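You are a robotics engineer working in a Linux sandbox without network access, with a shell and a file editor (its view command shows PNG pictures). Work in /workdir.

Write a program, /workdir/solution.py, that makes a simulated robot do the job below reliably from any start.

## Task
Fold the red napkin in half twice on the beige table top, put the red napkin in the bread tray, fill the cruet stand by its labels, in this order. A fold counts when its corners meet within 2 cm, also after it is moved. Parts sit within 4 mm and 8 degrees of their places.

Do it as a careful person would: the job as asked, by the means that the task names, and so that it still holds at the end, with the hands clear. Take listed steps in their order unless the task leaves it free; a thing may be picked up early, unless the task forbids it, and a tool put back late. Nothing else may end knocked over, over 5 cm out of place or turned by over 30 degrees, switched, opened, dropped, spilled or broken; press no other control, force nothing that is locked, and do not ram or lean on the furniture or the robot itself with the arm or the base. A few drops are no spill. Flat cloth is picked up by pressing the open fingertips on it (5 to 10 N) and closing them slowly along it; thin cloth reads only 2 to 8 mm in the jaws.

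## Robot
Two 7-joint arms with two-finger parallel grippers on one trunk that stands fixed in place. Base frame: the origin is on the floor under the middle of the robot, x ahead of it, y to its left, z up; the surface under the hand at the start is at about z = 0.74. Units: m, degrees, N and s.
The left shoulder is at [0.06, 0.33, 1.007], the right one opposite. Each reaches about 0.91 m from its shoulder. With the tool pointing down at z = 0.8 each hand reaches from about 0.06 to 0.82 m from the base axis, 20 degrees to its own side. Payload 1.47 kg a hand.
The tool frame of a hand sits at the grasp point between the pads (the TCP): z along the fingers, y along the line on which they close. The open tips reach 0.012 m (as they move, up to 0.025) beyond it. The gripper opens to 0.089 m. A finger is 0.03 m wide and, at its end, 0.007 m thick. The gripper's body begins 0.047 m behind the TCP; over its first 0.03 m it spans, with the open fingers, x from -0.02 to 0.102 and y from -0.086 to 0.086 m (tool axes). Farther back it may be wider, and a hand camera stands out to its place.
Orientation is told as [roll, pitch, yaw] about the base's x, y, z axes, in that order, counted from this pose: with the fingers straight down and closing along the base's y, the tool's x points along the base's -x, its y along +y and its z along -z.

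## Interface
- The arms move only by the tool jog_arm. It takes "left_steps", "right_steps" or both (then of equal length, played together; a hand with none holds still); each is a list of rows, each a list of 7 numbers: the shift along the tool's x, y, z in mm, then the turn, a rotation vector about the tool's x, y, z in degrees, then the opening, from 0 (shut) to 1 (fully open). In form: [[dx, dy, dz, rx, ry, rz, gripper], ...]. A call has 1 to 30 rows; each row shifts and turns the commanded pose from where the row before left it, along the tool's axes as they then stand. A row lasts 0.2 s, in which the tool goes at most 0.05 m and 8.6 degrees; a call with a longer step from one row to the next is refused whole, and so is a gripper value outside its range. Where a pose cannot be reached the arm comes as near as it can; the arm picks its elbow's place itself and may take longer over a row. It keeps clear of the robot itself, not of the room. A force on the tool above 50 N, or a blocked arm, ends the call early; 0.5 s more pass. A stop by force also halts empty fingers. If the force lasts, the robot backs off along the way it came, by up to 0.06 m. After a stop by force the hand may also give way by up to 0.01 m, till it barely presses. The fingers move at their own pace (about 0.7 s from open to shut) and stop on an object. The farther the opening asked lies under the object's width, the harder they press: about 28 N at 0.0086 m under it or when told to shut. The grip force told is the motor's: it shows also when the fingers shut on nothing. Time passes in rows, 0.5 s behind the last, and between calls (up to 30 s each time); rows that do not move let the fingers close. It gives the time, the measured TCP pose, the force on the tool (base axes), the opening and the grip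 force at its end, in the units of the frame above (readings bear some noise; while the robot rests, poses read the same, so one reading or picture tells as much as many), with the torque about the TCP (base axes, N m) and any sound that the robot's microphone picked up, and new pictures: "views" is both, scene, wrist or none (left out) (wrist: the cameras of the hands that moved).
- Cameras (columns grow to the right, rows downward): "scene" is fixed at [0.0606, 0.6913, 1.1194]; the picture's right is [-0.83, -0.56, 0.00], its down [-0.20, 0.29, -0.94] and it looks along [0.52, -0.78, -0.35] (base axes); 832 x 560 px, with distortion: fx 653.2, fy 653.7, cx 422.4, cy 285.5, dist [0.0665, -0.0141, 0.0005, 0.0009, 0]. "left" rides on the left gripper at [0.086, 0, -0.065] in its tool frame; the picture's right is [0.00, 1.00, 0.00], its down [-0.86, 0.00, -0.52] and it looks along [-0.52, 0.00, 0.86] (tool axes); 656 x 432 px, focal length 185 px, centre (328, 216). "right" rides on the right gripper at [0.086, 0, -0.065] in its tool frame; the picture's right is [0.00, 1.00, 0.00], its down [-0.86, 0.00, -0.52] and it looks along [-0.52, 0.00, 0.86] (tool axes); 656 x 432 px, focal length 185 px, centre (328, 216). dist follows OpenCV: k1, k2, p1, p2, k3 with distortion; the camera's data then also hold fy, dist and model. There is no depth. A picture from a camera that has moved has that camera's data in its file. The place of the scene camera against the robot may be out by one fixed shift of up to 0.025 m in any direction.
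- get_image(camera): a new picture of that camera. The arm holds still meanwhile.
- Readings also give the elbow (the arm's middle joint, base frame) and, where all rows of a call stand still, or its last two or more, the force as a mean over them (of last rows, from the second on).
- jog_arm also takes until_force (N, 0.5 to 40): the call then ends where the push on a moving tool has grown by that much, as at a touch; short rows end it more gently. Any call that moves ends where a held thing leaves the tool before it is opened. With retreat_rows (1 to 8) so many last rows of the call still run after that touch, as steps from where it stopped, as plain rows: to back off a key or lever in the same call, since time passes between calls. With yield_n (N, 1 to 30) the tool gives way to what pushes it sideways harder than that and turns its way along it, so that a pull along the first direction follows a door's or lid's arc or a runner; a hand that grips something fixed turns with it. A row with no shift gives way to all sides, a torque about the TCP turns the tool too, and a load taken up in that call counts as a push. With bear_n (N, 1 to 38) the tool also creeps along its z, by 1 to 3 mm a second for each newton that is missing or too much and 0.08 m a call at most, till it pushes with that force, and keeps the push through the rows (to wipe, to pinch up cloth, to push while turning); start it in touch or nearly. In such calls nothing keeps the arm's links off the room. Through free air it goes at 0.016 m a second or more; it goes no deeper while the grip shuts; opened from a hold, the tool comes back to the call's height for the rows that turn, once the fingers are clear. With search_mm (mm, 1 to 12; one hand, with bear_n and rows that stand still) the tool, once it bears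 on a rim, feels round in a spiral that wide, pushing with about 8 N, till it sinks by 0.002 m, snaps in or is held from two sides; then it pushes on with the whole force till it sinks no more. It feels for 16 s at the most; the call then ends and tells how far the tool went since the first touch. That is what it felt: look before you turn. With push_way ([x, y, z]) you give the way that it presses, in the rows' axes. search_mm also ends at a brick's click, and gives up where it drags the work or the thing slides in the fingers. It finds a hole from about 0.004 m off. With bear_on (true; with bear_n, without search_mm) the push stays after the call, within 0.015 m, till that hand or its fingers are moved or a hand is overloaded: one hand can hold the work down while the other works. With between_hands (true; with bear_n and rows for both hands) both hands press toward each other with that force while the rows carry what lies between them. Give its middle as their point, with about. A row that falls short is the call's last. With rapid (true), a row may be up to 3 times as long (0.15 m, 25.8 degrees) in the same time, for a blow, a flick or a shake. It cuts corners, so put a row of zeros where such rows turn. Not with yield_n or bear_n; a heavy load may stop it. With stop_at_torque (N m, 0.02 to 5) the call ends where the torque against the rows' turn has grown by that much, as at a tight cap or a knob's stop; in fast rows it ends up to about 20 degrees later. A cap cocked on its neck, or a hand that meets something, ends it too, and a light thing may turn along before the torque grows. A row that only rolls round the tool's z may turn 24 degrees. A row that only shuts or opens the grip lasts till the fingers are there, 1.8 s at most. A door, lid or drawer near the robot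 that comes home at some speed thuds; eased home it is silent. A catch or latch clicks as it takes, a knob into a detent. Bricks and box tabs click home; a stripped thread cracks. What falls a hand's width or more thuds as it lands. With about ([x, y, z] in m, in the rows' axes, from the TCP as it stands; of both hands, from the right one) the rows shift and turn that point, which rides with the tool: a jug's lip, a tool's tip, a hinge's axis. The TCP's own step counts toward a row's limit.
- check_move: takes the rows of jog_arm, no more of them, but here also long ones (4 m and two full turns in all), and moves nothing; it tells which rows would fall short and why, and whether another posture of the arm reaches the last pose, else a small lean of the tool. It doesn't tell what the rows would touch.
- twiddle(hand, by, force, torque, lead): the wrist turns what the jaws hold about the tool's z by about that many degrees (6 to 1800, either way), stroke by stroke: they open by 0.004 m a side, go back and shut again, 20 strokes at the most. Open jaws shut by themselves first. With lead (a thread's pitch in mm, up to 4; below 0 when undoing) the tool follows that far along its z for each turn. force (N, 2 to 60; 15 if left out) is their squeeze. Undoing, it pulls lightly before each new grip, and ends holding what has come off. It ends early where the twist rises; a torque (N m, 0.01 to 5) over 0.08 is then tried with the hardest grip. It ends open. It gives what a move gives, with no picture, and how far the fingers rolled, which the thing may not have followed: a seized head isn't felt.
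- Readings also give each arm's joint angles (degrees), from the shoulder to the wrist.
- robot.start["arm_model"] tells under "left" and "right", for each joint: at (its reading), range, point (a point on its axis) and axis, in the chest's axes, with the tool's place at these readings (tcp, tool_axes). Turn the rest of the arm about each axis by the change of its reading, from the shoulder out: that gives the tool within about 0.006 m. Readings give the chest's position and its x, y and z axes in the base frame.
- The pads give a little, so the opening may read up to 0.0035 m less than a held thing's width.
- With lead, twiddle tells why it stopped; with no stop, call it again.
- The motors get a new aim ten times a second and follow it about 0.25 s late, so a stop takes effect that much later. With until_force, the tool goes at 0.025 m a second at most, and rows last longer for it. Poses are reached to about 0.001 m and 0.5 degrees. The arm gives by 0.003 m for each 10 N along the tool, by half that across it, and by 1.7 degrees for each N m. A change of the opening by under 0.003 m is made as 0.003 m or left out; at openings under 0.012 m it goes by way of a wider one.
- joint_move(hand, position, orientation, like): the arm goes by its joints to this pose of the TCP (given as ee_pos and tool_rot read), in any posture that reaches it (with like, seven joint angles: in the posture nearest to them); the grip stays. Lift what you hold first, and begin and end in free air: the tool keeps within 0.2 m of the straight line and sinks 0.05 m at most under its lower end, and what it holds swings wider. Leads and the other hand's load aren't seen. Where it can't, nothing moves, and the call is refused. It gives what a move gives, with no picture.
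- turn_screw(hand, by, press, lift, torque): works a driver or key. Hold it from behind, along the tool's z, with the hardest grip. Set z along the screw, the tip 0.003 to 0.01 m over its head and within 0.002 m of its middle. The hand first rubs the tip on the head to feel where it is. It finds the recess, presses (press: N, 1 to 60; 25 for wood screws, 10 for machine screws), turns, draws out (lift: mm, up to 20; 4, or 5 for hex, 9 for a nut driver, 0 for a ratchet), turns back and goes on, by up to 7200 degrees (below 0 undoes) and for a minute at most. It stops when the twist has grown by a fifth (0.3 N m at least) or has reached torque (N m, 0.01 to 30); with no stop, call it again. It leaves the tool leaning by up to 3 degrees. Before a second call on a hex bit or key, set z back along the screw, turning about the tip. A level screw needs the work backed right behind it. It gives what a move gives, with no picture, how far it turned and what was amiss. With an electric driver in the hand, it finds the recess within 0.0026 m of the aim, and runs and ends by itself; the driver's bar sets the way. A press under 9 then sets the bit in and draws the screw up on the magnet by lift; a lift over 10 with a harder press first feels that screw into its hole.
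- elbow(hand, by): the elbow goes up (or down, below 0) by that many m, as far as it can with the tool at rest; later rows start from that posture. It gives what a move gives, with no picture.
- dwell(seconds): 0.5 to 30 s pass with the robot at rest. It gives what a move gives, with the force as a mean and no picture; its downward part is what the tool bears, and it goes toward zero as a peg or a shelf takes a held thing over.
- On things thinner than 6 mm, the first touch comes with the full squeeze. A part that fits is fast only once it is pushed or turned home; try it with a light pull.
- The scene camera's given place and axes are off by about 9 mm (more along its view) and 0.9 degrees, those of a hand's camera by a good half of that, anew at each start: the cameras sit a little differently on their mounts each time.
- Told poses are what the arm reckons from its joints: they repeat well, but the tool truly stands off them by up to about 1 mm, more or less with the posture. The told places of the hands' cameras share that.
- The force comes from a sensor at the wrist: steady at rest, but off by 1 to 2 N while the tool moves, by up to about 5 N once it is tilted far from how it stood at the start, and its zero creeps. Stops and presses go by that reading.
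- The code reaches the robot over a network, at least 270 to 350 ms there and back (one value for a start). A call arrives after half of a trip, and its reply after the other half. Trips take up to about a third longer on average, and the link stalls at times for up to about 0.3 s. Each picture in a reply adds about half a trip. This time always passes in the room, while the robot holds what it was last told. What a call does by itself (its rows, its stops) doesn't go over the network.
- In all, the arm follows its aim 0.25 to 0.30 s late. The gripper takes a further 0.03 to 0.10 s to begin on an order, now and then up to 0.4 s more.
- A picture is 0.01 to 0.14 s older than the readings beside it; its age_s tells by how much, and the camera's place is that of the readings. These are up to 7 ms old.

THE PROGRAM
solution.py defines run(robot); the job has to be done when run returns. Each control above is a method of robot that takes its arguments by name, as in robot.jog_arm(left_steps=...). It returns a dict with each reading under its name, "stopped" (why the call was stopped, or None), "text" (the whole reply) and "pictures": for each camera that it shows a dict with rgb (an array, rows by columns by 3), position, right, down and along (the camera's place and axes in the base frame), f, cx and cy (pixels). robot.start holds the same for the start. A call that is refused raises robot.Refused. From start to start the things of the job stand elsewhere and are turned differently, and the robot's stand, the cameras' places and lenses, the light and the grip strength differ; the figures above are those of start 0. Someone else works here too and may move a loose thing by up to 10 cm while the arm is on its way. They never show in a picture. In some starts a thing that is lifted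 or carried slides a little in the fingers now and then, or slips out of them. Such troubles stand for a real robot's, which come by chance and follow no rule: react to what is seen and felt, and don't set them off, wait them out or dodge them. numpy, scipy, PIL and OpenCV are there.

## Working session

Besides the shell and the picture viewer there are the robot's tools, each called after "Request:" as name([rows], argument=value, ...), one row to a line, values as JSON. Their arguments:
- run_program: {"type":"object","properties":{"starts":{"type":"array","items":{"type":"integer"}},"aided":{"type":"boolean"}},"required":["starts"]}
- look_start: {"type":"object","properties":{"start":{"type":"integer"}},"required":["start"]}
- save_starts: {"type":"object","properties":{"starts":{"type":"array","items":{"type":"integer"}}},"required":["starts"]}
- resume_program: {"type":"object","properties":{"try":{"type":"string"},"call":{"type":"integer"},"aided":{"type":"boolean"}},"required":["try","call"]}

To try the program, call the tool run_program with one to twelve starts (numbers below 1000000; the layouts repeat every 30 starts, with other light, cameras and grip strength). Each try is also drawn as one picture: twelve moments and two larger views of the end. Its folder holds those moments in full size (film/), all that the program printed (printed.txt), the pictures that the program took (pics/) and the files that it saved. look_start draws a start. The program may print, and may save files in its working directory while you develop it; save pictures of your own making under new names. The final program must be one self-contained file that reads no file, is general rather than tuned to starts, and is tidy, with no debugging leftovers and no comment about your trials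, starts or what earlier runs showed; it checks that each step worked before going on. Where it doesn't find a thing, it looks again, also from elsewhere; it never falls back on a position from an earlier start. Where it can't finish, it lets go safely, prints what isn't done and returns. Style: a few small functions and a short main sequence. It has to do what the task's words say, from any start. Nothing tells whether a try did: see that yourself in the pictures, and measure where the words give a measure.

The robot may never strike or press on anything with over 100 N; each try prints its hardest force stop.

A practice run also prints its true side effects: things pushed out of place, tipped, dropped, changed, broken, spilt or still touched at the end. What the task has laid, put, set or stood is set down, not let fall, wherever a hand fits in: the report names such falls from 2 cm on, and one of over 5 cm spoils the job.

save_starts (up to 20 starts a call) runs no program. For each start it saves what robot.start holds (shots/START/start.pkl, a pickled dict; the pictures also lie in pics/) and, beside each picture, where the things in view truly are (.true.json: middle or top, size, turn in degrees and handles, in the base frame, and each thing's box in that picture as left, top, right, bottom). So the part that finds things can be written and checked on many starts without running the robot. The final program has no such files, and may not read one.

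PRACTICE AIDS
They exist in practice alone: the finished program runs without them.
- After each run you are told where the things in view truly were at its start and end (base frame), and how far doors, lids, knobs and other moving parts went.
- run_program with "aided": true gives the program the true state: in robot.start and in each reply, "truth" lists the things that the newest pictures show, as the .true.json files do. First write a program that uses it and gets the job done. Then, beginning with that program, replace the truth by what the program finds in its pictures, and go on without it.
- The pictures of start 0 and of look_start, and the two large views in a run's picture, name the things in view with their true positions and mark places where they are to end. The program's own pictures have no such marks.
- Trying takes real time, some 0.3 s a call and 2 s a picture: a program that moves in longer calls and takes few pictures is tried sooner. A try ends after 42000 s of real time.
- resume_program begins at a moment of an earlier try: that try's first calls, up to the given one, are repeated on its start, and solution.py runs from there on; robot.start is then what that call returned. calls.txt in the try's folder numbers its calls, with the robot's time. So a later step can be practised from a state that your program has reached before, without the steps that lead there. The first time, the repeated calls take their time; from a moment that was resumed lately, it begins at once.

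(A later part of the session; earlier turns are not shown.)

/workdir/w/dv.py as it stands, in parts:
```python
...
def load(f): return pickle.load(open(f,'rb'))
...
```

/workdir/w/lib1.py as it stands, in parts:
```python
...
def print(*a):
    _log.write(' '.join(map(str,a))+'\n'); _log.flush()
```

View /workdir/w/a.jpg

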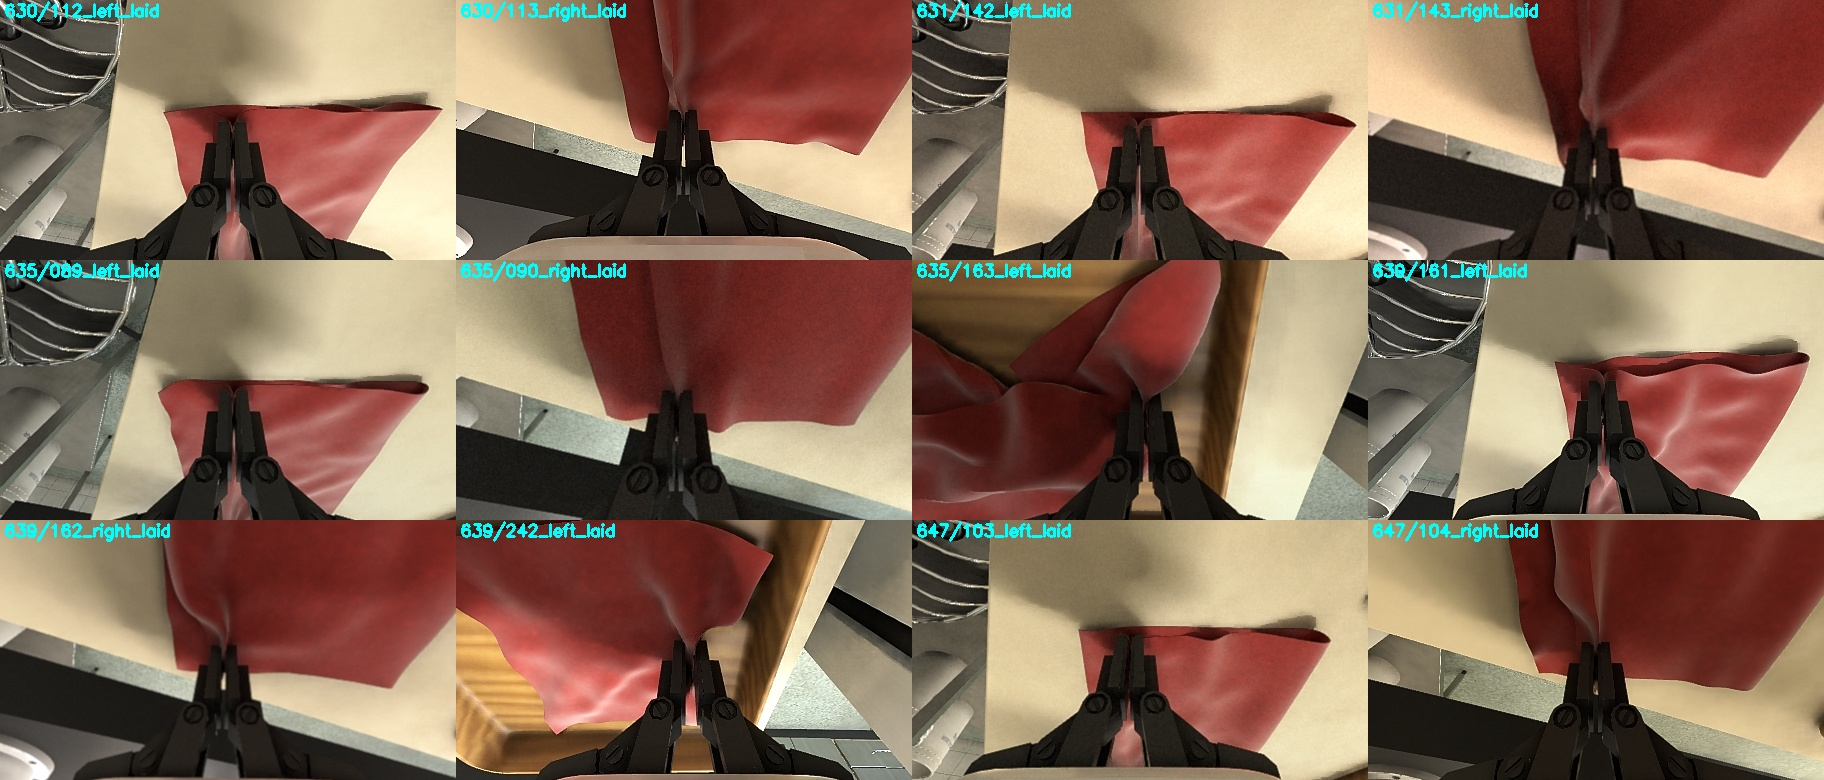

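```bash
cd /workdir; sed -n '/does not lie flat/,$p' runs/030_start643/log.txt | grep -v -E 'NAP|cruet [a-z]* \[' | cut -c1-190 | head -70; grep -l '"elbow"\|\.elbow(' runs/*/solution.py | head -3
```

```text
    raise Failed("the napkin does not lie flat")
<run_path>.Failed: the napkin does not lie flat

SCENE [0.62  0.027 0.325] 0.57 [ 0.415 -0.216  2.25 ] 0.67 [0, 1, 2, 3, 4]
  cmp salt:7 pepper:2 oil:3 vinegar:1 herbs:3 []
MOVE salt left 0 0.015 spins -53 -50 None t 358.2
  stand [0.618 0.032 0.325] 0.67 err [-3.4  1.4] tilt 0 z [0.74, 0.765]
  low 0.95 err [-2.   1.4] tilt 0 z [0.74, 0.802]
  way [0.02 0.02 0.02 0.03 0.03 0.03 0.03 0.03 0.03 0.05 0.05 0.05 0.05 0.06]
  #163 t393.4 STOP stopped in row 13 (left hand): the force on the tool changed by as much as was asked; the 
  down dz -0.0005 0.0317
#166 t396.9 wall3715 salt-done left [  0.617   0.131   0.93  -50.      0.052  -0.217] q [ 28.  25. -10.  90.   5.  65. -33.] F [-0.5, 0.3, 0.1] w 0.0888
#166 t396.9 wall3715 salt-done right [  0.141  -0.284   1.302 -60.2    -0.05    0.087] q [ 30. -45.  -0.  90.   0. 135.  90.] F [-0.3, 0.0, -0.2] w 0.0883
  END True err [-3.   3.5] tilt 0 z [0.745, 0.807]
MOVE pepper right 0 0.014 spins 48 81 None t 396.9
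  stand [0.621 0.03  0.625] 0.61 err [ 0.5 -0.4] tilt 0 z [0.74, 0.765]
  low 1.09 err [1.2 0.8] tilt 0 z [0.74, 0.802]
  way [0.02 0.02 0.05 0.05 0.05 0.05 0.05 0.05 0.05 0.05 0.05 0.05 0.05 0.06]
  #178 t422.5 STOP stopped in row 7 (right hand): the force on the tool changed by as much as was asked; the 
  down dz 0.0175 0.0317
  SEARCH dz -0.0001
#182 t445.6 wall3835 pepper-done left [ 0.281  0.419  1.1   20.    -0.154 -0.162] q [-21. -46.  -1. 132.  -0.  94.  -2.] F [-0.2, 0.6, 0.1] w 0.0888
#182 t445.6 wall3835 pepper-done right [ 0.614  0.082  0.927 81.2    0.182 -0.129] q [ 39.  52.  -4.  45.   3.  82. -46.] F [-0.4, 0.3, 0.1] w 0.0888
  END True err [6.9 1.7] tilt 0 z [0.745, 0.807]
MOVE herbs left 0 0.015 spins -20 -20 None t 445.6
  stand [ 0.614  0.026 -0.125] 0.66 err [-3.3  0.4] tilt 0 z [0.74, 0.765]
  low 1.12 err [-3.5  1.3] tilt 0 z [0.74, 0.802]
  way [0.02 0.02 0.02 0.03 0.03 0.03 0.03 0.03 0.03 0.03 0.05 0.05 0.05 0.06]
  #194 t473.6 STOP stopped in row 13 (left hand): the force on the tool changed by as much as was asked; the 
  down dz 0.0 0.0317
#197 t477.1 wall3907 herbs-done left [  0.614  -0.074   0.93  -20.6    -0.094   0.035] q [33. 51.  6. 48. -5. 81. 17.] F [-0.6, 0.6, 0.6] w 0.0883
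#197 t477.1 wall3907 herbs-done right [  0.141  -0.283   1.301 -59.9    -0.05    0.087] q [ 31. -45.  -0.  90.  -0. 135.  90.] F [-0.3, 0.2, -0.4] w 0.0888
  END True err [-3.6  1.4] tilt 0 z [0.745, 0.807]
MOVE oil left 28 0.011 spins -48 -89 None t 477.1
  stand [0.613 0.027 0.625] 0.64 err [-3.8  1.1] tilt 0 z [0.74, 0.765]
  low 1.28 err [-1.7  1.5] tilt 0 z [0.74, 0.835]
  way [0.02 0.02 0.02 0.02 0.02 0.05 0.05 0.05 0.05 0.05 0.05 0.05 0.05 0.05]
  #208 t502.1 STOP stopped in row 12 (left hand): the force on the tool changed by as much as was asked; the 
  down dz 0.0016 0.0317
#211 t505.6 wall3982 oil-done left [  0.614   0.032   0.93  -88.875   1.009 -27.986] q [ -8.  29.  35.  96.  13.  48. -75.] F [-0.4, 0.6, 0.2] w 0.0888
#211 t505.6 wall3982 oil-done right [  0.141  -0.283   1.301 -59.9    -0.05    0.087] q [ 31. -45.  -0.  90.  -0. 135.  90.] F [-0.4, 0.1, -0.3] w 0.0888
  END True err [-0.8  2.2] tilt 0 z [0.745, 0.84]
MOVE vinegar right 0 0.013 spins -88 -91 None t 505.6
  stand [0.617 0.025 0.625] 0.59 err [ 0.4 -0.7] tilt 0 z [0.74, 0.765]
  low 1.03 err [-0.2 -1.9] tilt 0 z [0.74, 0.835]
  way [0.02 0.02 0.05 0.05 0.05 0.05 0.05 0.05 0.05 0.05 0.05 0.05 0.05 0.06]
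  #223 t530.5 STOP stopped in row 3 (right hand): the force on the tool changed by as much as was asked; the 
  down dz 0.0286 0.0317
  SEARCH dz 0.0281
  PUT BACK
SHORT [('right', array([  0.606,  -0.162,   0.821, -88.002,   0.486,   0.417]), array([  0.602,  -0.165,   0.807, -87.98 ,   0.   ,  -0.   ,   0.   ]))]
  #227 t554.3 STOP stopped in row 2 (right hand): the force on the tool changed by as much as was asked; the 
  down dz 0.0255 0.0317
#230 t557.7 wall4211 vinegar-done left [ 0.28   0.42   1.1   20.    -0.06  -0.128] q [-22. -46.  -0. 132.  -0.  94.  -2.] F [-0.5, 0.2, -0.2] w 0.0888
#230 t557.7 wall4211 vinegar-done right [  0.604  -0.163   0.93  -88.     -0.203   0.093] q [ 32.  22. -18.  96.   7.  64. 100.] F [-0.6, 0.0, -0.3] w 0.0888
  END False err [ 14.9 162.4] tilt 0 z [0.74, 0.835]
SCENE [ 0.642  0.033 10.75 ] 0.49 [ 0.415 -0.216  2.25 ] 0.67 [0, 1, 2, 3, 4]
  cmp salt:1 pepper:4 oil:2 vinegar:1 herbs:2 []
MOVE vinegar right 0 0.013 spins -75 -77 None t 571.9
  stand [ 0.644  0.034 10.975] 0.59 err [ 1.  -1.7] tilt 0 z [0.74, 0.765]
  low 1.21 err [ 0.3 -0.9] tilt 0 z [0.74, 0.835]
  way [0.02 0.02 0.02 0.03 0.03 0.03 0.03 0.03 0.03 0.05 0.05 0.05 0.05 0.06]
  #253 t604.8 STOP stopped in row 7 (right hand): the force on the tool changed by as much as was asked; the 
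  down dz 0.0172 0.0319
  SEARCH dz 0.0005
#257 t627.4 wall4515 vinegar-done left [ 0.28   0.419  1.1   20.1   -0.128  0.06 ] q [-21. -46.  -0. 132.  -0.  94.  -2.] F [-0.7, 0.0, -0.5] w 0.0888
#257 t627.4 wall4515 vinegar-done right [  0.644  -0.015   0.924 -77.4    -0.022   0.098] q [ 36.  43. -13.  63.   9.  75. 101.] F [0.0, 0.2, -1.1] w 0.0888
  END True err [5.3 2. ] tilt 0 z [0.745, 0.84]
SCENE [0.642 0.029 9.85 ] 0.47 [ 0.415 -0.216  2.25 ] 0.68 [0, 1, 2, 3, 4]
  cmp salt:2 pepper:5 oil:3 vinegar:4 herbs:2 []
```

```bash
cd /workdir; for s in 650 633 639; do python3 - $s <<'E'
import sys,glob,pickle,numpy as np
np.set_printoptions(precision=2,suppress=True,linewidth=200)
for f in sorted(glob.glob(f'runs/030_start{sys.argv[1]}/shot_*right_look*.pkl')):
    l=pickle.load(open(f,'rb'))['last']; print(f[-22:-4],*[(np.round(l[h+'_joint angles'][:4]).astype(int).tolist(),np.round(l[h+'_elbow'],2).tolist()) for h in ('left','right')], l['left_moment'])
E
done; grep -n -B3 -A8 'limit at 70' runs/030_start650/log.txt | cut -c1-200
```

```text
ot_034_right_look0 ([11, -31, 0, 135], [-0.04, 0.35, 1.29]) ([46, 7, 5, 98], [0.12, -0.26, 1.29]) [0.03, -0.04, -0.01]
ot_047_right_look1 ([-2, -31, 10, 134], [-0.05, 0.32, 1.28]) ([50, 7, 2, 98], [0.12, -0.26, 1.29]) [0.0, -0.02, 0.0]
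ot_058_right_look2 ([-6, -32, 13, 135], [-0.05, 0.31, 1.28]) ([67, 7, -17, 98], [0.11, -0.26, 1.29]) [-0.02, 0.04, -0.01]
ot_069_right_look3 ([13, -30, -2, 134], [-0.04, 0.35, 1.29]) ([70, 8, -20, 98], [0.11, -0.25, 1.29]) [-0.01, 0.04, -0.01]
ot_090_right_look0 ([35, -32, -19, 134], [-0.02, 0.41, 1.28]) ([66, 7, -15, 98], [0.11, -0.26, 1.29]) [0.0, 0.05, -0.01]
ot_101_right_look1 ([31, -31, -16, 134], [-0.03, 0.4, 1.28]) ([117, 23, -78, 97], [0.05, -0.2, 1.27]) [0.01, 0.03, 0.0]
ot_106_right_look2 ([29, -31, -15, 134], [-0.03, 0.4, 1.28]) ([116, 22, -77, 97], [0.05, -0.2, 1.27]) [-0.01, 0.03, -0.01]
ot_117_right_look3 ([31, -31, -17, 134], [-0.03, 0.4, 1.28]) ([170, -18, -109, 98], [0.17, -0.3, 1.28]) [0.02, 0.05, 0.0]
ot_122_right_look4 ([28, -31, -14, 134], [-0.03, 0.39, 1.28]) ([115, 19, -73, 98], [0.06, -0.21, 1.28]) [0.03, 0.02, 0.0]
ot_133_right_look5 ([35, -32, -19, 134], [-0.02, 0.41, 1.28]) ([115, 22, -76, 96], [0.05, -0.2, 1.27]) [0.02, 0.05, 0.0]
ot_144_right_look6 ([35, -32, -20, 134], [-0.02, 0.41, 1.28]) ([119, 41, -94, 96], [0.01, -0.14, 1.23]) [0.0, 0.05, 0.0]
ot_155_right_look7 ([40, -33, -23, 134], [-0.02, 0.42, 1.28]) ([119, 36, -89, 96], [0.02, -0.16, 1.25]) [0.0, 0.04, 0.0]
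ot_046_right_look0 ([11, -8, 3, 115], [0.07, 0.33, 1.3]) ([39, 15, 0, 88], [0.16, -0.25, 1.28]) [-0.07, -0.01, 0.01]
ot_059_right_look1 ([-4, -8, 17, 115], [0.07, 0.32, 1.3]) ([42, 15, -4, 88], [0.15, -0.25, 1.28]) [-0.1, 0.04, 0.0]
ot_070_right_look2 ([8, -8, 6, 115], [0.07, 0.32, 1.3]) ([39, 15, 1, 88], [0.16, -0.25, 1.28]) [-0.14, -0.02, 0.0]
ot_081_right_look3 ([4, -8, 9, 115], [0.07, 0.32, 1.3]) ([38, 15, 2, 88], [0.16, -0.25, 1.28]) [-0.14, -0.07, -0.02]
ot_092_right_look4 ([5, -8, 8, 114], [0.07, 0.32, 1.3]) ([38, 15, 2, 88], [0.16, -0.25, 1.28]) [-0.12, -0.01, -0.01]
ot_103_right_look5 ([-4, -8, 17, 115], [0.07, 0.32, 1.3]) ([68, 18, -34, 88], [0.14, -0.22, 1.27]) [-0.12, -0.06, -0.01]
ot_114_right_look6 ([-3, -8, 16, 115], [0.07, 0.32, 1.3]) ([74, 19, -41, 88], [0.13, -0.21, 1.27]) [-0.12, -0.01, -0.02]
ot_125_right_look7 ([1, -8, 13, 115], [0.07, 0.32, 1.3]) ([70, 17, -36, 88], [0.13, -0.22, 1.27]) [-0.18, -0.05, -0.01]
ot_074_right_look0 ([7, -10, 1, 117], [0.06, 0.33, 1.31]) ([44, 20, -1, 80], [0.17, -0.22, 1.26]) [0.0, -0.02, -0.02]
ot_087_right_look1 ([3, -10, 5, 117], [0.06, 0.32, 1.31]) ([44, 21, -2, 80], [0.17, -0.22, 1.26]) [0.02, 0.0, -0.01]
ot_098_right_look2 ([3, -10, 5, 117], [0.06, 0.33, 1.31]) ([46, 20, -3, 80], [0.17, -0.22, 1.26]) [-0.01, 0.02, -0.01]
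ot_109_right_look3 ([4, -10, 4, 117], [0.06, 0.33, 1.3]) ([46, 20, -4, 80], [0.17, -0.22, 1.26]) [-0.04, 0.0, -0.02]
ot_118_right_look4 ([3, -10, 6, 117], [0.06, 0.32, 1.3]) ([46, 21, -4, 80], [0.17, -0.22, 1.26]) [-0.05, 0.0, -0.01]
ot_129_right_look5 ([-1, -10, 8, 118], [0.06, 0.32, 1.3]) ([48, 21, -6, 80], [0.17, -0.22, 1.26]) [-0.03, -0.03, -0.02]
ot_140_right_look6 ([-6, -10, 14, 118], [0.06, 0.32, 1.3]) ([63, 22, -26, 79], [0.15, -0.2, 1.26]) [-0.05, -0.01, -0.03]
ot_151_right_look7 ([-5, -10, 13, 117], [0.06, 0.32, 1.3]) ([64, 23, -28, 79], [0.15, -0.2, 1.26]) [-0.01, 0.0, -0.01]
t_167_right_lookF1 ([3, -10, 5, 118], [0.06, 0.33, 1.31]) ([66, 23, -29, 80], [0.15, -0.2, 1.26]) [-0.01, 0.0, -0.01]
t_227_right_lookF2 ([5, -11, 3, 118], [0.06, 0.33, 1.3]) ([65, 23, -29, 80], [0.15, -0.2, 1.26]) [-0.06, 0.03, -0.01]
79-ROUND 1 call 101 area 0.975 [0.3   0.332 0.3   0.321] [0.004 0.    0.006 0.013]
80-  NAP  [[0.209, 0.011, 0.741], [0.234, 0.318, 0.74], [0.535, 0.336, 0.741], [0.487, 0.008, 0.741]] top 0.758 mm [278 302 308 331 400 460]
81-pair True False [ 0.25  0.31  0.76 86.06  2.06 29.93] [  0.23   0.03   0.77 -93.94   0.     0.  ]
82:  #102 t258.1 STOP stopped in row 9 (left hand): the force on the tool passed its limit at 70 N (the readings
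83-ROUND 2 call 106 area 0.978 [0.299 0.332 0.305 0.324] [0.004 0.001 0.006 0.011]
84-  NAP  [[0.209, 0.009, 0.741], [0.231, 0.322, 0.741], [0.535, 0.336, 0.741], [0.487, 0.008, 0.741]] top 0.758 mm [278 304 314 331 405 462]
85-pair True False [ 0.49  0.03  0.77 -1.32  0.    0.  ] [ 0.23  0.04  0.77 -1.32  0.    0.  ]
86-#109 t272.8 wall2270 pinched left [ 0.492  0.047  0.782 -1.4   -0.197  0.105] q [ 44.  25. -11. 118.   7.  38.  27.] F [0.1, -0.3, -1.0] w 0.0021
87-#109 t272.8 wall2270 pinched right [ 0.228  0.054  0.784 -1.199  0.304  0.194] q [ 172.  -37. -106.  136.  -53.   46.  106.] F [-0.1, -0.2, 0.9] w 0.0021
88-  #110 t274.0 STOP stopped in row 2 (right hand): the arm was blocked; the commanded pose is now the measured
89-#111 t274.0 wall2292 hang left [ 0.494  0.048  0.79  -1.101  0.296 -0.206] q [ 43.  24. -10. 118.   7.  39.  27.] F [1.7, 0.1, 3.3] w 0.0021
90-#111 t274.0 wall2292 hang right [ 0.226  0.054  0.788 -1.099  0.506  0.29 ] q [ 171.  -36. -105.  136.  -53.   47.  105.] F [-0.5, 0.0, 0.8] w 0.0021
```

```bash
cd /workdir; wc -l src/*.py w/x4.py; cat src/a_base.py src/b_rig.py
```

```text
  184 src/a_base.py
  211 src/b_rig.py
  166 src/c_find.py
  114 src/d_napkin.py
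   61 src/dev.py
  272 src/e_cruets.py
  335 src/f_cloth.py
   72 w/x4.py
 1415 total
"""Fold the napkin in half twice, lay it in the bread tray, then fill the cruet stand.

Lengths are in metres and angles in degrees, in the base frame. A hand's pose is
(x, y, z, spin, lean_x, lean_y): spin is the bearing of the camera side of the hand, and
lean is how far the fingers point towards +x and +y instead of straight down.
"""
import itertools
from collections import namedtuple

import cv2
import numpy as np
from scipy.ndimage import gaussian_filter1d, map_coordinates, maximum_filter1d, minimum_filter1d
from scipy.optimize import least_squares, linear_sum_assignment
from scipy.spatial.transform import Rotation

HANDS = ("left", "right")
TABLE_Z = 0.74
OPEN, FINGERTIP = 0.0887, 0.024
UP, DOWN = np.array([0.0, 0.0, 1.0]), np.diag([-1.0, 1.0, -1.0])


class Failed(Exception):
    """A step could not be finished."""


# ---------------------------------------------------------------- geometry

def vec(*parts):
    return np.hstack(parts).astype(float)


def norm(v):
    return np.linalg.norm(v, axis=-1)


def unit(v):
    return v / np.maximum(norm(v), 1e-9)[..., None]


def heading(angle):
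    return np.stack([np.cos(np.radians(angle)), np.sin(np.radians(angle))], -1)


def bearing(v):
    return np.degrees(np.arctan2(v[..., 1], v[..., 0]))


def left_of(v):
    return np.stack([-v[..., 1], v[..., 0]], -1)


def wrap(angle, middle=0, period=360):
    return (angle - middle + period / 2) % period + middle - period / 2


def grid(*ranges):
    return np.stack(np.meshgrid(*ranges, indexing="ij"), -1).reshape(-1, len(ranges))


def at_height(places, z):
    return np.concatenate([places[..., :2], np.full(places.shape[:-1] + (1,), z)], -1)


def turned(rotvec):
    return Rotation.from_rotvec(np.reshape(rotvec, (-1, 3)), degrees=True).as_matrix().reshape(np.shape(rotvec) + (3,))


def tool_axes(pose):
    """The tool's x, y and z as columns, for one pose or many."""
    spin, lean_x, lean_y = np.moveaxis(pose[..., 3:6], -1, 0)
    return (turned(np.stack([lean_y, -lean_x, 0 * spin], -1))
            @ turned(np.stack([0 * spin, 0 * spin, spin + 180], -1)) @ DOWN)


def box(centre, half, rotvec=(0, 0, 0), rounding=0.0):
    return vec(centre), vec(half), turned(rotvec), rounding


def distance_to(points, boxes):
    """Signed distance from each point to the nearest box."""
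    nearest = np.full(points.shape[:-1], 1.0)
    for centre, half, axes, rounding in boxes:
        out = np.abs((points - centre) @ axes) - half
        nearest = np.minimum(nearest, norm(np.maximum(out, 0)) + np.minimum(out.max(-1), 0) - rounding)
    return nearest


def room_for(centres, radii, boxes):
    """Least distance from a set of balls to the boxes."""
    return (distance_to(centres, boxes) - radii).min(-1)


# ---------------------------------------------------------------- kinematics

FOLDED = vec(30, -45, 0, 90, 0, 135, 90)


class Arm:
    """Kinematics and bulk of one arm; every method works on many postures at once."""

    def __init__(self, start, hand):
        model, chest = start["arm_model"][hand], vec(start["chest position"])
        self.sign = 1 if hand == "left" else -1
        self.points, self.axes = np.array(model["point"]) + chest, unit(np.array(model["axis"]))
        self.tcp, self.tool = model["tcp"] + chest, np.array(model["tool_axes"]).T
        self.zero, self.limits = vec(model["at"]), np.array(model["range"]) + [6, -6]
        self.shoulder = self.points[0]

    def forward(self, joints):
        """TCP, tool axes, and the point and axis of each joint."""
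        rot, shift = np.tile(np.eye(3), (len(joints), 1, 1)), np.zeros((len(joints), 3))
        points, axes = [], []
        for point, axis, angle in zip(self.points, self.axes, (joints - self.zero).T):
            points.append(rot @ point + shift)
            axes.append(rot @ axis)
            rot = rot @ turned(np.outer(angle, axis))
            shift = points[-1] - rot @ point
        return rot @ self.tcp + shift, rot @ self.tool, np.stack(points, 1), np.stack(axes, 1)

    def inverse(self, poses, swing):
        """Joint angles with the third one held at swing, and whether they reach the poses."""
        outward, goal = bearing(poses[:, :2] - self.shoulder[:2]), tool_axes(poses)
        joints = np.tile(vec(0, 15, 0, 95, 0, 60, 0), (len(poses), 1))
        joints[:, 2] = swing
        joints[:, 0] = -self.sign * outward - 0.7 * joints[:, 2]
        joints[:, 6] = self.sign * (poses[:, 3] - outward)
        for _ in range(25):
            tcp, tool, points, axes = self.forward(joints)
            error = np.c_[poses[:, :3] - tcp, 0.3 * Rotation.from_matrix(goal @ tool.mT).as_rotvec()]
            slopes = np.concatenate([np.cross(axes, tcp[:, None] - points), 0.3 * axes], 2)
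            slopes[:, 2] = 0
            step = np.degrees(slopes @ np.linalg.solve(slopes.mT @ slopes + 2e-4 * np.eye(6), error[..., None]))[..., 0]
            joints = np.clip(joints + step / np.maximum(1, norm(step) / 30)[:, None], *self.limits.T)
        return joints, (norm(error) < 0.001) & (joints[:, 3] > 30) & (joints[:, 5] > 8)

    def in_reach(self, pose):
        """The pose with the least further lean about the fingertips that the arm needs; low down, both tips stay level."""
        angles, radial = vec(0, 8, -8, 15, -15, 22, -22, 30, -30, 38, -38, 45, -45), unit(pose[:2] - self.shoulder[:2])
        leans = np.concatenate([np.outer(angles[:9 if pose[2] < 0.79 else 0], heading(pose[3])), np.outer(angles, radial)])
        poses = pose + np.c_[np.zeros((len(leans), 4)), leans]
        poses[:, :3] -= FINGERTIP * (tool_axes(poses)[..., 2] + UP)
        return poses[self.inverse(poses, 0)[1].argmax()]

    def balls(self, joints, opening=OPEN):
        """Centres and radii of balls that cover the arm, with a margin, and its hand."""
        tcp, tool, points, axes = self.forward(joints)
        elbow, wrist = points[:, 3], points[:, 5]
        knee = wrist - axes[:, 4] * ((wrist - elbow) * axes[:, 4]).sum(1, keepdims=True)
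        spine = np.stack([elbow, knee, 0.7 * knee + 0.3 * wrist, 0.4 * knee + 0.6 * wrist, wrist], 1)
        links = np.concatenate([spine, spine - 0.08 * axes[:, [3, 3, 3, 5, 5]], points[:, 6:]], 1)
        hand, radii = hand_balls(tcp, tool, opening)
        return np.concatenate([links, hand], 1), np.r_[np.full(links.shape[1], 0.066), radii]

    def clearance(self, joints, opening, boxes):
        return room_for(*self.balls(joints, opening), boxes)

    def route(self, start, goal, boxes):
        """Postures that lead to goal: straight there, or by way of others where that gives more room."""
        stops = np.array([start, goal, np.r_[goal[:6], start[6]], np.r_[start[:6], goal[6]]]
                         + [vec(base, *FOLDED[1:]) for base in (start[0], FOLDED[0])]
                         + [vec(40, -15, 0, 120, 0, 75, roll) for roll in (start[6], goal[6])])
        legs = np.linspace(stops[:, None] + 0 * stops, stops + 0 * stops[:, None], 12)
        lack = np.maximum(0.02 - self.clearance(legs.reshape(-1, 7), OPEN, boxes), 0).reshape(legs.shape[:3])
        cost = 1 + np.abs(legs[-1] - legs[0]).max(-1) / 90 + 10 * lack.sum(0) + 300 * np.maximum(np.diff(lack, axis=0), 0).sum(0)
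        ways = [(0, *between, 1) for count in range(3) for between in itertools.permutations(range(2, len(stops)), count)]
        return stops[list(min(ways, key=lambda way: cost[way[:-1], way[1:]].sum())[1:])]


def hand_balls(tcp, tool, opening):
    """Centres and radii of balls that cover a hand with its camera."""
    finger = [(x, side * (opening / 2 + y), z, r) for x in (-0.011, 0.011) for side in (-1, 1)
              for y, z, r in ((0.004, 0.02, 0.005), (0.004, 0.005, 0.005), (0.018, -0.018, 0.011),
                              (0.025, -0.035, 0.012), (0.03, -0.052, 0.012))]
    body = [(0, y, z, 0.04) for y in (-0.022, 0.022) for z in (-0.105, -0.14)]
    balls = np.array(finger + body + [(0.086, 0, -0.07, 0.03), (0.06, 0, -0.11, 0.02)])
    return tcp[..., None, :] + balls[:, :3] @ tool.mT, balls[:, 3]


def furniture(table):
    """Keep-out zones round the table's middle: the cabinet, its handle, the mixer and the leaflet."""
    middle = vec(table, TABLE_Z)
    return [box(middle + (0.25, -0.895, 0), (0.5, 0.5, 2)), box(middle + (-0.28, -0.92, 0), (0.04, 0.5, 0.52)),
            box(middle + (-0.1, 0.75, 0), (0.25, 0.3, 0.2)),
            box(middle + (0.235, 0.035, 0.124), (0.17, 0.285, 0.01), (0, -54, 0))]


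# ---------------------------------------------------------------- cameras

class View:
    """One picture of a hand's camera, put right by how the camera sits on its mount (mm and degrees, picture axes)."""

    def __init__(self, picture, mount=np.zeros(6)):
        axes = np.c_[picture["right"], picture["down"], picture["along"]]
        self.position, self.axes = picture["position"] + axes @ mount[:3] / 1000, axes @ turned(mount[3:])
        self.focal, self.middle = picture["f"], vec(picture["cx"], picture["cy"]) - 0.5
        self.rgb = picture["rgb"].astype(np.float32)
        self.clear = np.ones(self.rgb.shape[:2], np.float32)
        self.tones = cv2.GaussianBlur(np.log(self.rgb + 20), (0, 0), 0.6)
        self.warmth = self.tones[..., 0] - self.tones[..., 2]
        down, right = np.gradient(self.tones, axis=(0, 1))
        self.slopes = np.stack([(right * right).sum(2), (right * down).sum(2), (down * down).sum(2)], -1)

    def hide_fingers(self, tcp, tool, width):
        """Mark the pixels that the fingers, and anything between them, may cover."""
        tip, half = 0.012 if width > 0.085 else 0.026, width / 2
        finger = np.array([(0.017, 0, 0), (0.017, 0.011, 0), (0.017, 0.014, -0.025), (0.02, 0.04, -0.036),
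                           (0.02, 0.05, -0.055), (-0.017, 0, -0.055), (-0.017, -0.001, 0)]) + (0, half, tip)
        shapes = [self.project(tcp + finger * (1, side, 1) @ tool.T).astype(np.int32) for side in (-1, 1)]
        for shape in shapes if width > 0.045 else [np.concatenate(shapes)]:
            cv2.fillConvexPoly(self.clear, cv2.convexHull(shape), 0)
        self.clear[shapes[0][4, 1]:] = 0
        return self

    def balance(self, table):
        """Measure colours against the table top's, as (brightness, red less green, green less blue)."""
        points = at_height(table + grid(np.arange(-0.35, 0.12, 0.01), np.arange(-0.35, 0.35, 0.01)), TABLE_Z)
        colours = self.tones @ np.float32([[1 / 3, 1, 0], [1 / 3, -1, 1], [1 / 3, 0, -1]])
        self.colours = colours - np.median(self.sample(colours, points)[self.sees(points)], 0)
        return self

    def project(self, points):
        rays = (points - self.position) @ self.axes
        return self.middle + self.focal * rays[..., :2] / np.maximum(rays[..., 2:], 1e-3)

    def sample(self, image, points):
        """An image derived from the picture, read at these points; 0 outside it."""
        pixels = self.project(points).astype(np.float32).reshape(-1, 1, 2)
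        parts = [cv2.remap(image, pixels[i:i + 30000], None, cv2.INTER_LINEAR) for i in range(0, len(pixels), 30000)]
        return np.concatenate(parts).reshape(points.shape[:-1] + image.shape[2:])

    def sees(self, points):
        return self.sample(self.clear, points) > 0.99


# Stretches of an open finger's outline as its camera sees it (tool axes, mm).
FINGER_OUTLINE = np.array([[(15, 50.2, 10.1), (15, 48, 10.1)], [(10, 44.5, 10), (-10, 44.5, 10)],
                           [(-15, 44.9, 7), (-15, 44.9, -16)], [(15, 53.1, -18), (15, 52.7, -6)],
                           [(15, 52.1, 2), (15, 52, 9)]]) / 1000


def calibrate(pictures, tcp, tool):
    """How the camera sits on its mount, from where its open fingers show in the pictures."""
    view = View(pictures[-1])
    bright = np.max([p["rgb"].mean(2) for p in pictures], 0)
    lines = tcp + np.stack([FINGER_OUTLINE, FINGER_OUTLINE[:, ::-1] * (1, -1, 1)]).reshape(-1, 2, 3) @ tool.T
    points = (np.linspace(lines[:, 0], lines[:, 1], 5, axis=1).reshape(-1, 3) - view.position) @ view.axes
    outward = left_of(unit(view.project(lines[:, 1]) - view.project(lines[:, 0]))).repeat(5, 0)

    def pixels(mount):
        rays = (points - mount[..., None, :3] / 1000) @ turned(mount[..., 3:])
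        return view.middle + view.focal * rays[..., :2] / rays[..., 2:]

    def shade(where):
        return np.log(map_coordinates(bright, [where[..., 1], where[..., 0]], order=1) + 10)

    mounts, steps = grid(*[np.arange(-21, 22, 1.5)] * 3, *[[0]] * 3), np.linspace(-3.5, 3.5, 29)
    mount = mounts[(shade(pixels(mounts) + 1.5 * outward) - shade(pixels(mounts) - 1.5 * outward)).sum(1).argmax()]
    for _ in range(5):
        rise = np.maximum(np.diff(shade(pixels(mount)[:, None] + steps[:, None] * outward[:, None])), 0) ** 2 + 1e-9
        edge = pixels(mount) + outward * (rise @ (steps[1:] + steps[:-1]) / 2 / rise.sum(1))[:, None]
        mount = least_squares(lambda guess: np.r_[((pixels(guess) - edge) * outward).sum(1), (4, 2, 1.5) * guess[3:]],
                              mount, loss="soft_l1", f_scale=0.5).x
    return mount


# ---------------------------------------------------------------- motion

class Rig:
    """The robot, its latest readings, and what is known about its cameras and the table's place."""

    def __init__(self, robot):
        self.robot, self.reading = robot, robot.start
        self.arms = {hand: Arm(robot.start, hand) for hand in HANDS}
        self.opening = dict.fromkeys(HANDS, OPEN)
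        self.mounts, self.table = dict.fromkeys(HANDS, np.zeros(6)), None

    def call(self, control, **arguments):
        self.reading = getattr(self.robot, control)(**arguments)
        return self.reading["stopped"]

    def joints(self, hand):
        return vec(self.reading[hand + "_joint angles"])

    def width(self, hand):
        return self.reading[hand + "_grip_width"]

    def tool(self, hand):
        return Rotation.from_euler("xyz", self.reading[hand + "_tool_rot"], degrees=True).as_matrix() @ DOWN

    def pose(self, hand):
        tcp, tool = vec(self.reading[hand + "_ee_pos"]), self.tool(hand)
        lean = np.degrees(np.arccos(min(1, -tool[2, 2]))) * unit(tool[:2, 2])
        spin = bearing(turned([-lean[1], lean[0], 0]) @ tool[:, 0])
        arm = self.arms[hand]
        return vec(tcp, wrap(spin, bearing(tcp - arm.shoulder) + arm.sign * self.joints(hand)[6]), lean)

    def picture(self, hand):
        return self.robot.get_image(camera=hand)["pictures"][hand]

    def look(self, hand):
        view = View(self.picture(hand), self.mounts[hand])
        return view.hide_fingers(self.pose(hand)[:3], self.tool(hand), self.width(hand))

    def move(self, ways, step=0.04, **options):
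        """Take each hand along straight lines through its waypoints; returns why it stopped early, if it did.

        A waypoint may give: to (the pose or its first part), by (a shift), z, spin, lean, opening, rows.
        """
        ways = {hand: way if isinstance(way, list) else [way] for hand, way in ways.items()}
        paths = {hand: [vec(self.pose(hand), self.opening[hand])] for hand in ways}
        for points in itertools.zip_longest(*ways.values(), fillvalue={}):
            goals = [waypoint(path[-1], point) for path, point in zip(paths.values(), points)]
            spans = [goal - path[-1] for path, goal in zip(paths.values(), goals)]
            count = max([p.get("rows", 1) for p in points] + [norm(s[:3]) / step for s in spans]
                        + [(abs(s[3]) + norm(s[4:6])) / 8 for s in spans])
            for path, goal in zip(paths.values(), goals):
                path.extend(np.linspace(path[-1], goal, int(np.ceil(count)) + 1)[1:])
        rows = {hand: as_rows(np.array(path)) for hand, path in paths.items()}
        for first in range(0, len(next(iter(rows.values()))), 30):
            part = {hand: rows[hand][first:first + 30] for hand in rows}
            stopped = self.call("jog_arm", **{hand + "_steps": part[hand] for hand in part}, **options)
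            self.opening.update({hand: part[hand][-1][6] * OPEN for hand in part})
            if stopped:
                return stopped
            slack = 0.03 if "bear_n" in options else 0.012
            if any(norm(self.pose(hand)[:3] - paths[hand][first + len(part[hand])][:3]) > slack for hand in part):
                log('SHORT', [(h, self.pose(h), paths[h][-1]) for h in part])
                return "fell short"
        return None

    def swing(self, hand, joints, halvings=2):
        """Go straight to a posture by the joints, in shorter legs if the robot refuses."""
        tcp, tool = self.arms[hand].forward(joints[None])[:2]
        angles = Rotation.from_matrix(tool[0] @ DOWN).as_euler("xyz", degrees=True)
        try:
            return self.call("joint_move", hand=hand, position=tcp[0].tolist(), orientation=angles.tolist(),
                             like=joints.tolist())
        except self.robot.Refused:
            if not halvings:
                return "refused"
        return self.swing(hand, (self.joints(hand) + joints) / 2, halvings - 1) or self.swing(hand, joints, halvings - 1)

    def go_to(self, hand, joints):
        """Bring a raised hand to a posture, round the furniture and the other arm."""
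        other = other_hand(hand)
        centres, radii = self.arms[other].balls(self.joints(other)[None])
        boxes = [box(centre, (0, 0, 0), rounding=radius) for centre, radius in zip(centres[0], radii) if radius > 0.025]
        if self.table is not None:
            boxes += furniture(self.table) + [box(vec(self.table, TABLE_Z), (0.38, 0.36, 0.1))]
        for _ in range(3):
            if np.abs(joints - self.joints(hand)).max() < 3:
                return
            if not any(self.swing(hand, stop) for stop in self.arms[hand].route(self.joints(hand), joints, boxes)):
                return
            self.move({hand: dict(by=(0, 0.03 * np.sign(0.05 - self.pose(hand)[1]), 0.03))})
        raise Failed(f"the {hand} arm finds no way")

    def travel(self, hand, pose):
        """Go to a pose through free air, with the elbow as square as the furniture allows."""
        arm, swings = self.arms[hand], vec(0, -20, -40)
        joints, reached = arm.inverse(np.tile(arm.in_reach(pose), (3, 1)), swings)
        room = np.minimum(arm.clearance(joints, OPEN, [] if self.table is None else furniture(self.table)), 0.03)
        self.go_to(hand, joints[np.where(reached, room + 1e-4 * swings, -1).argmax()])

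    def travel_both(self, poses):
        for hand in sorted(HANDS, key=lambda hand: self.pose(hand)[2]):
            self.travel(hand, poses[hand])

    def rest(self, hand):
        """Bring a raised hand to its resting place, out of the other one's way."""
        if hand == "left":
            self.travel(hand, vec(0.28, 0.42, 1.1, 20, 0, 0))
        else:
            self.go_to(hand, FOLDED)


def other_hand(hand):
    return HANDS[hand == "left"]


def waypoint(state, point):
    """The pose and opening that a waypoint asks for, starting from state."""
    state = state.copy()
    for key, first in (("to", 0), ("z", 2), ("spin", 3), ("lean", 4), ("opening", 6)):
        if key in point:
            state[first:first + np.size(point[key])] = point[key]
    state[:3] += point.get("by", 0)
    return state


def as_rows(path):
    tools = tool_axes(path)
    shifts = (np.diff(path[:, :3], axis=0)[:, None] @ tools[:-1])[:, 0]
    turns = Rotation.from_matrix(tools[:-1].mT @ tools[1:]).as_rotvec(degrees=True)
    return np.c_[1000 * shifts, turns, np.clip(path[1:, 6] / OPEN, 0, 1)].tolist()
```

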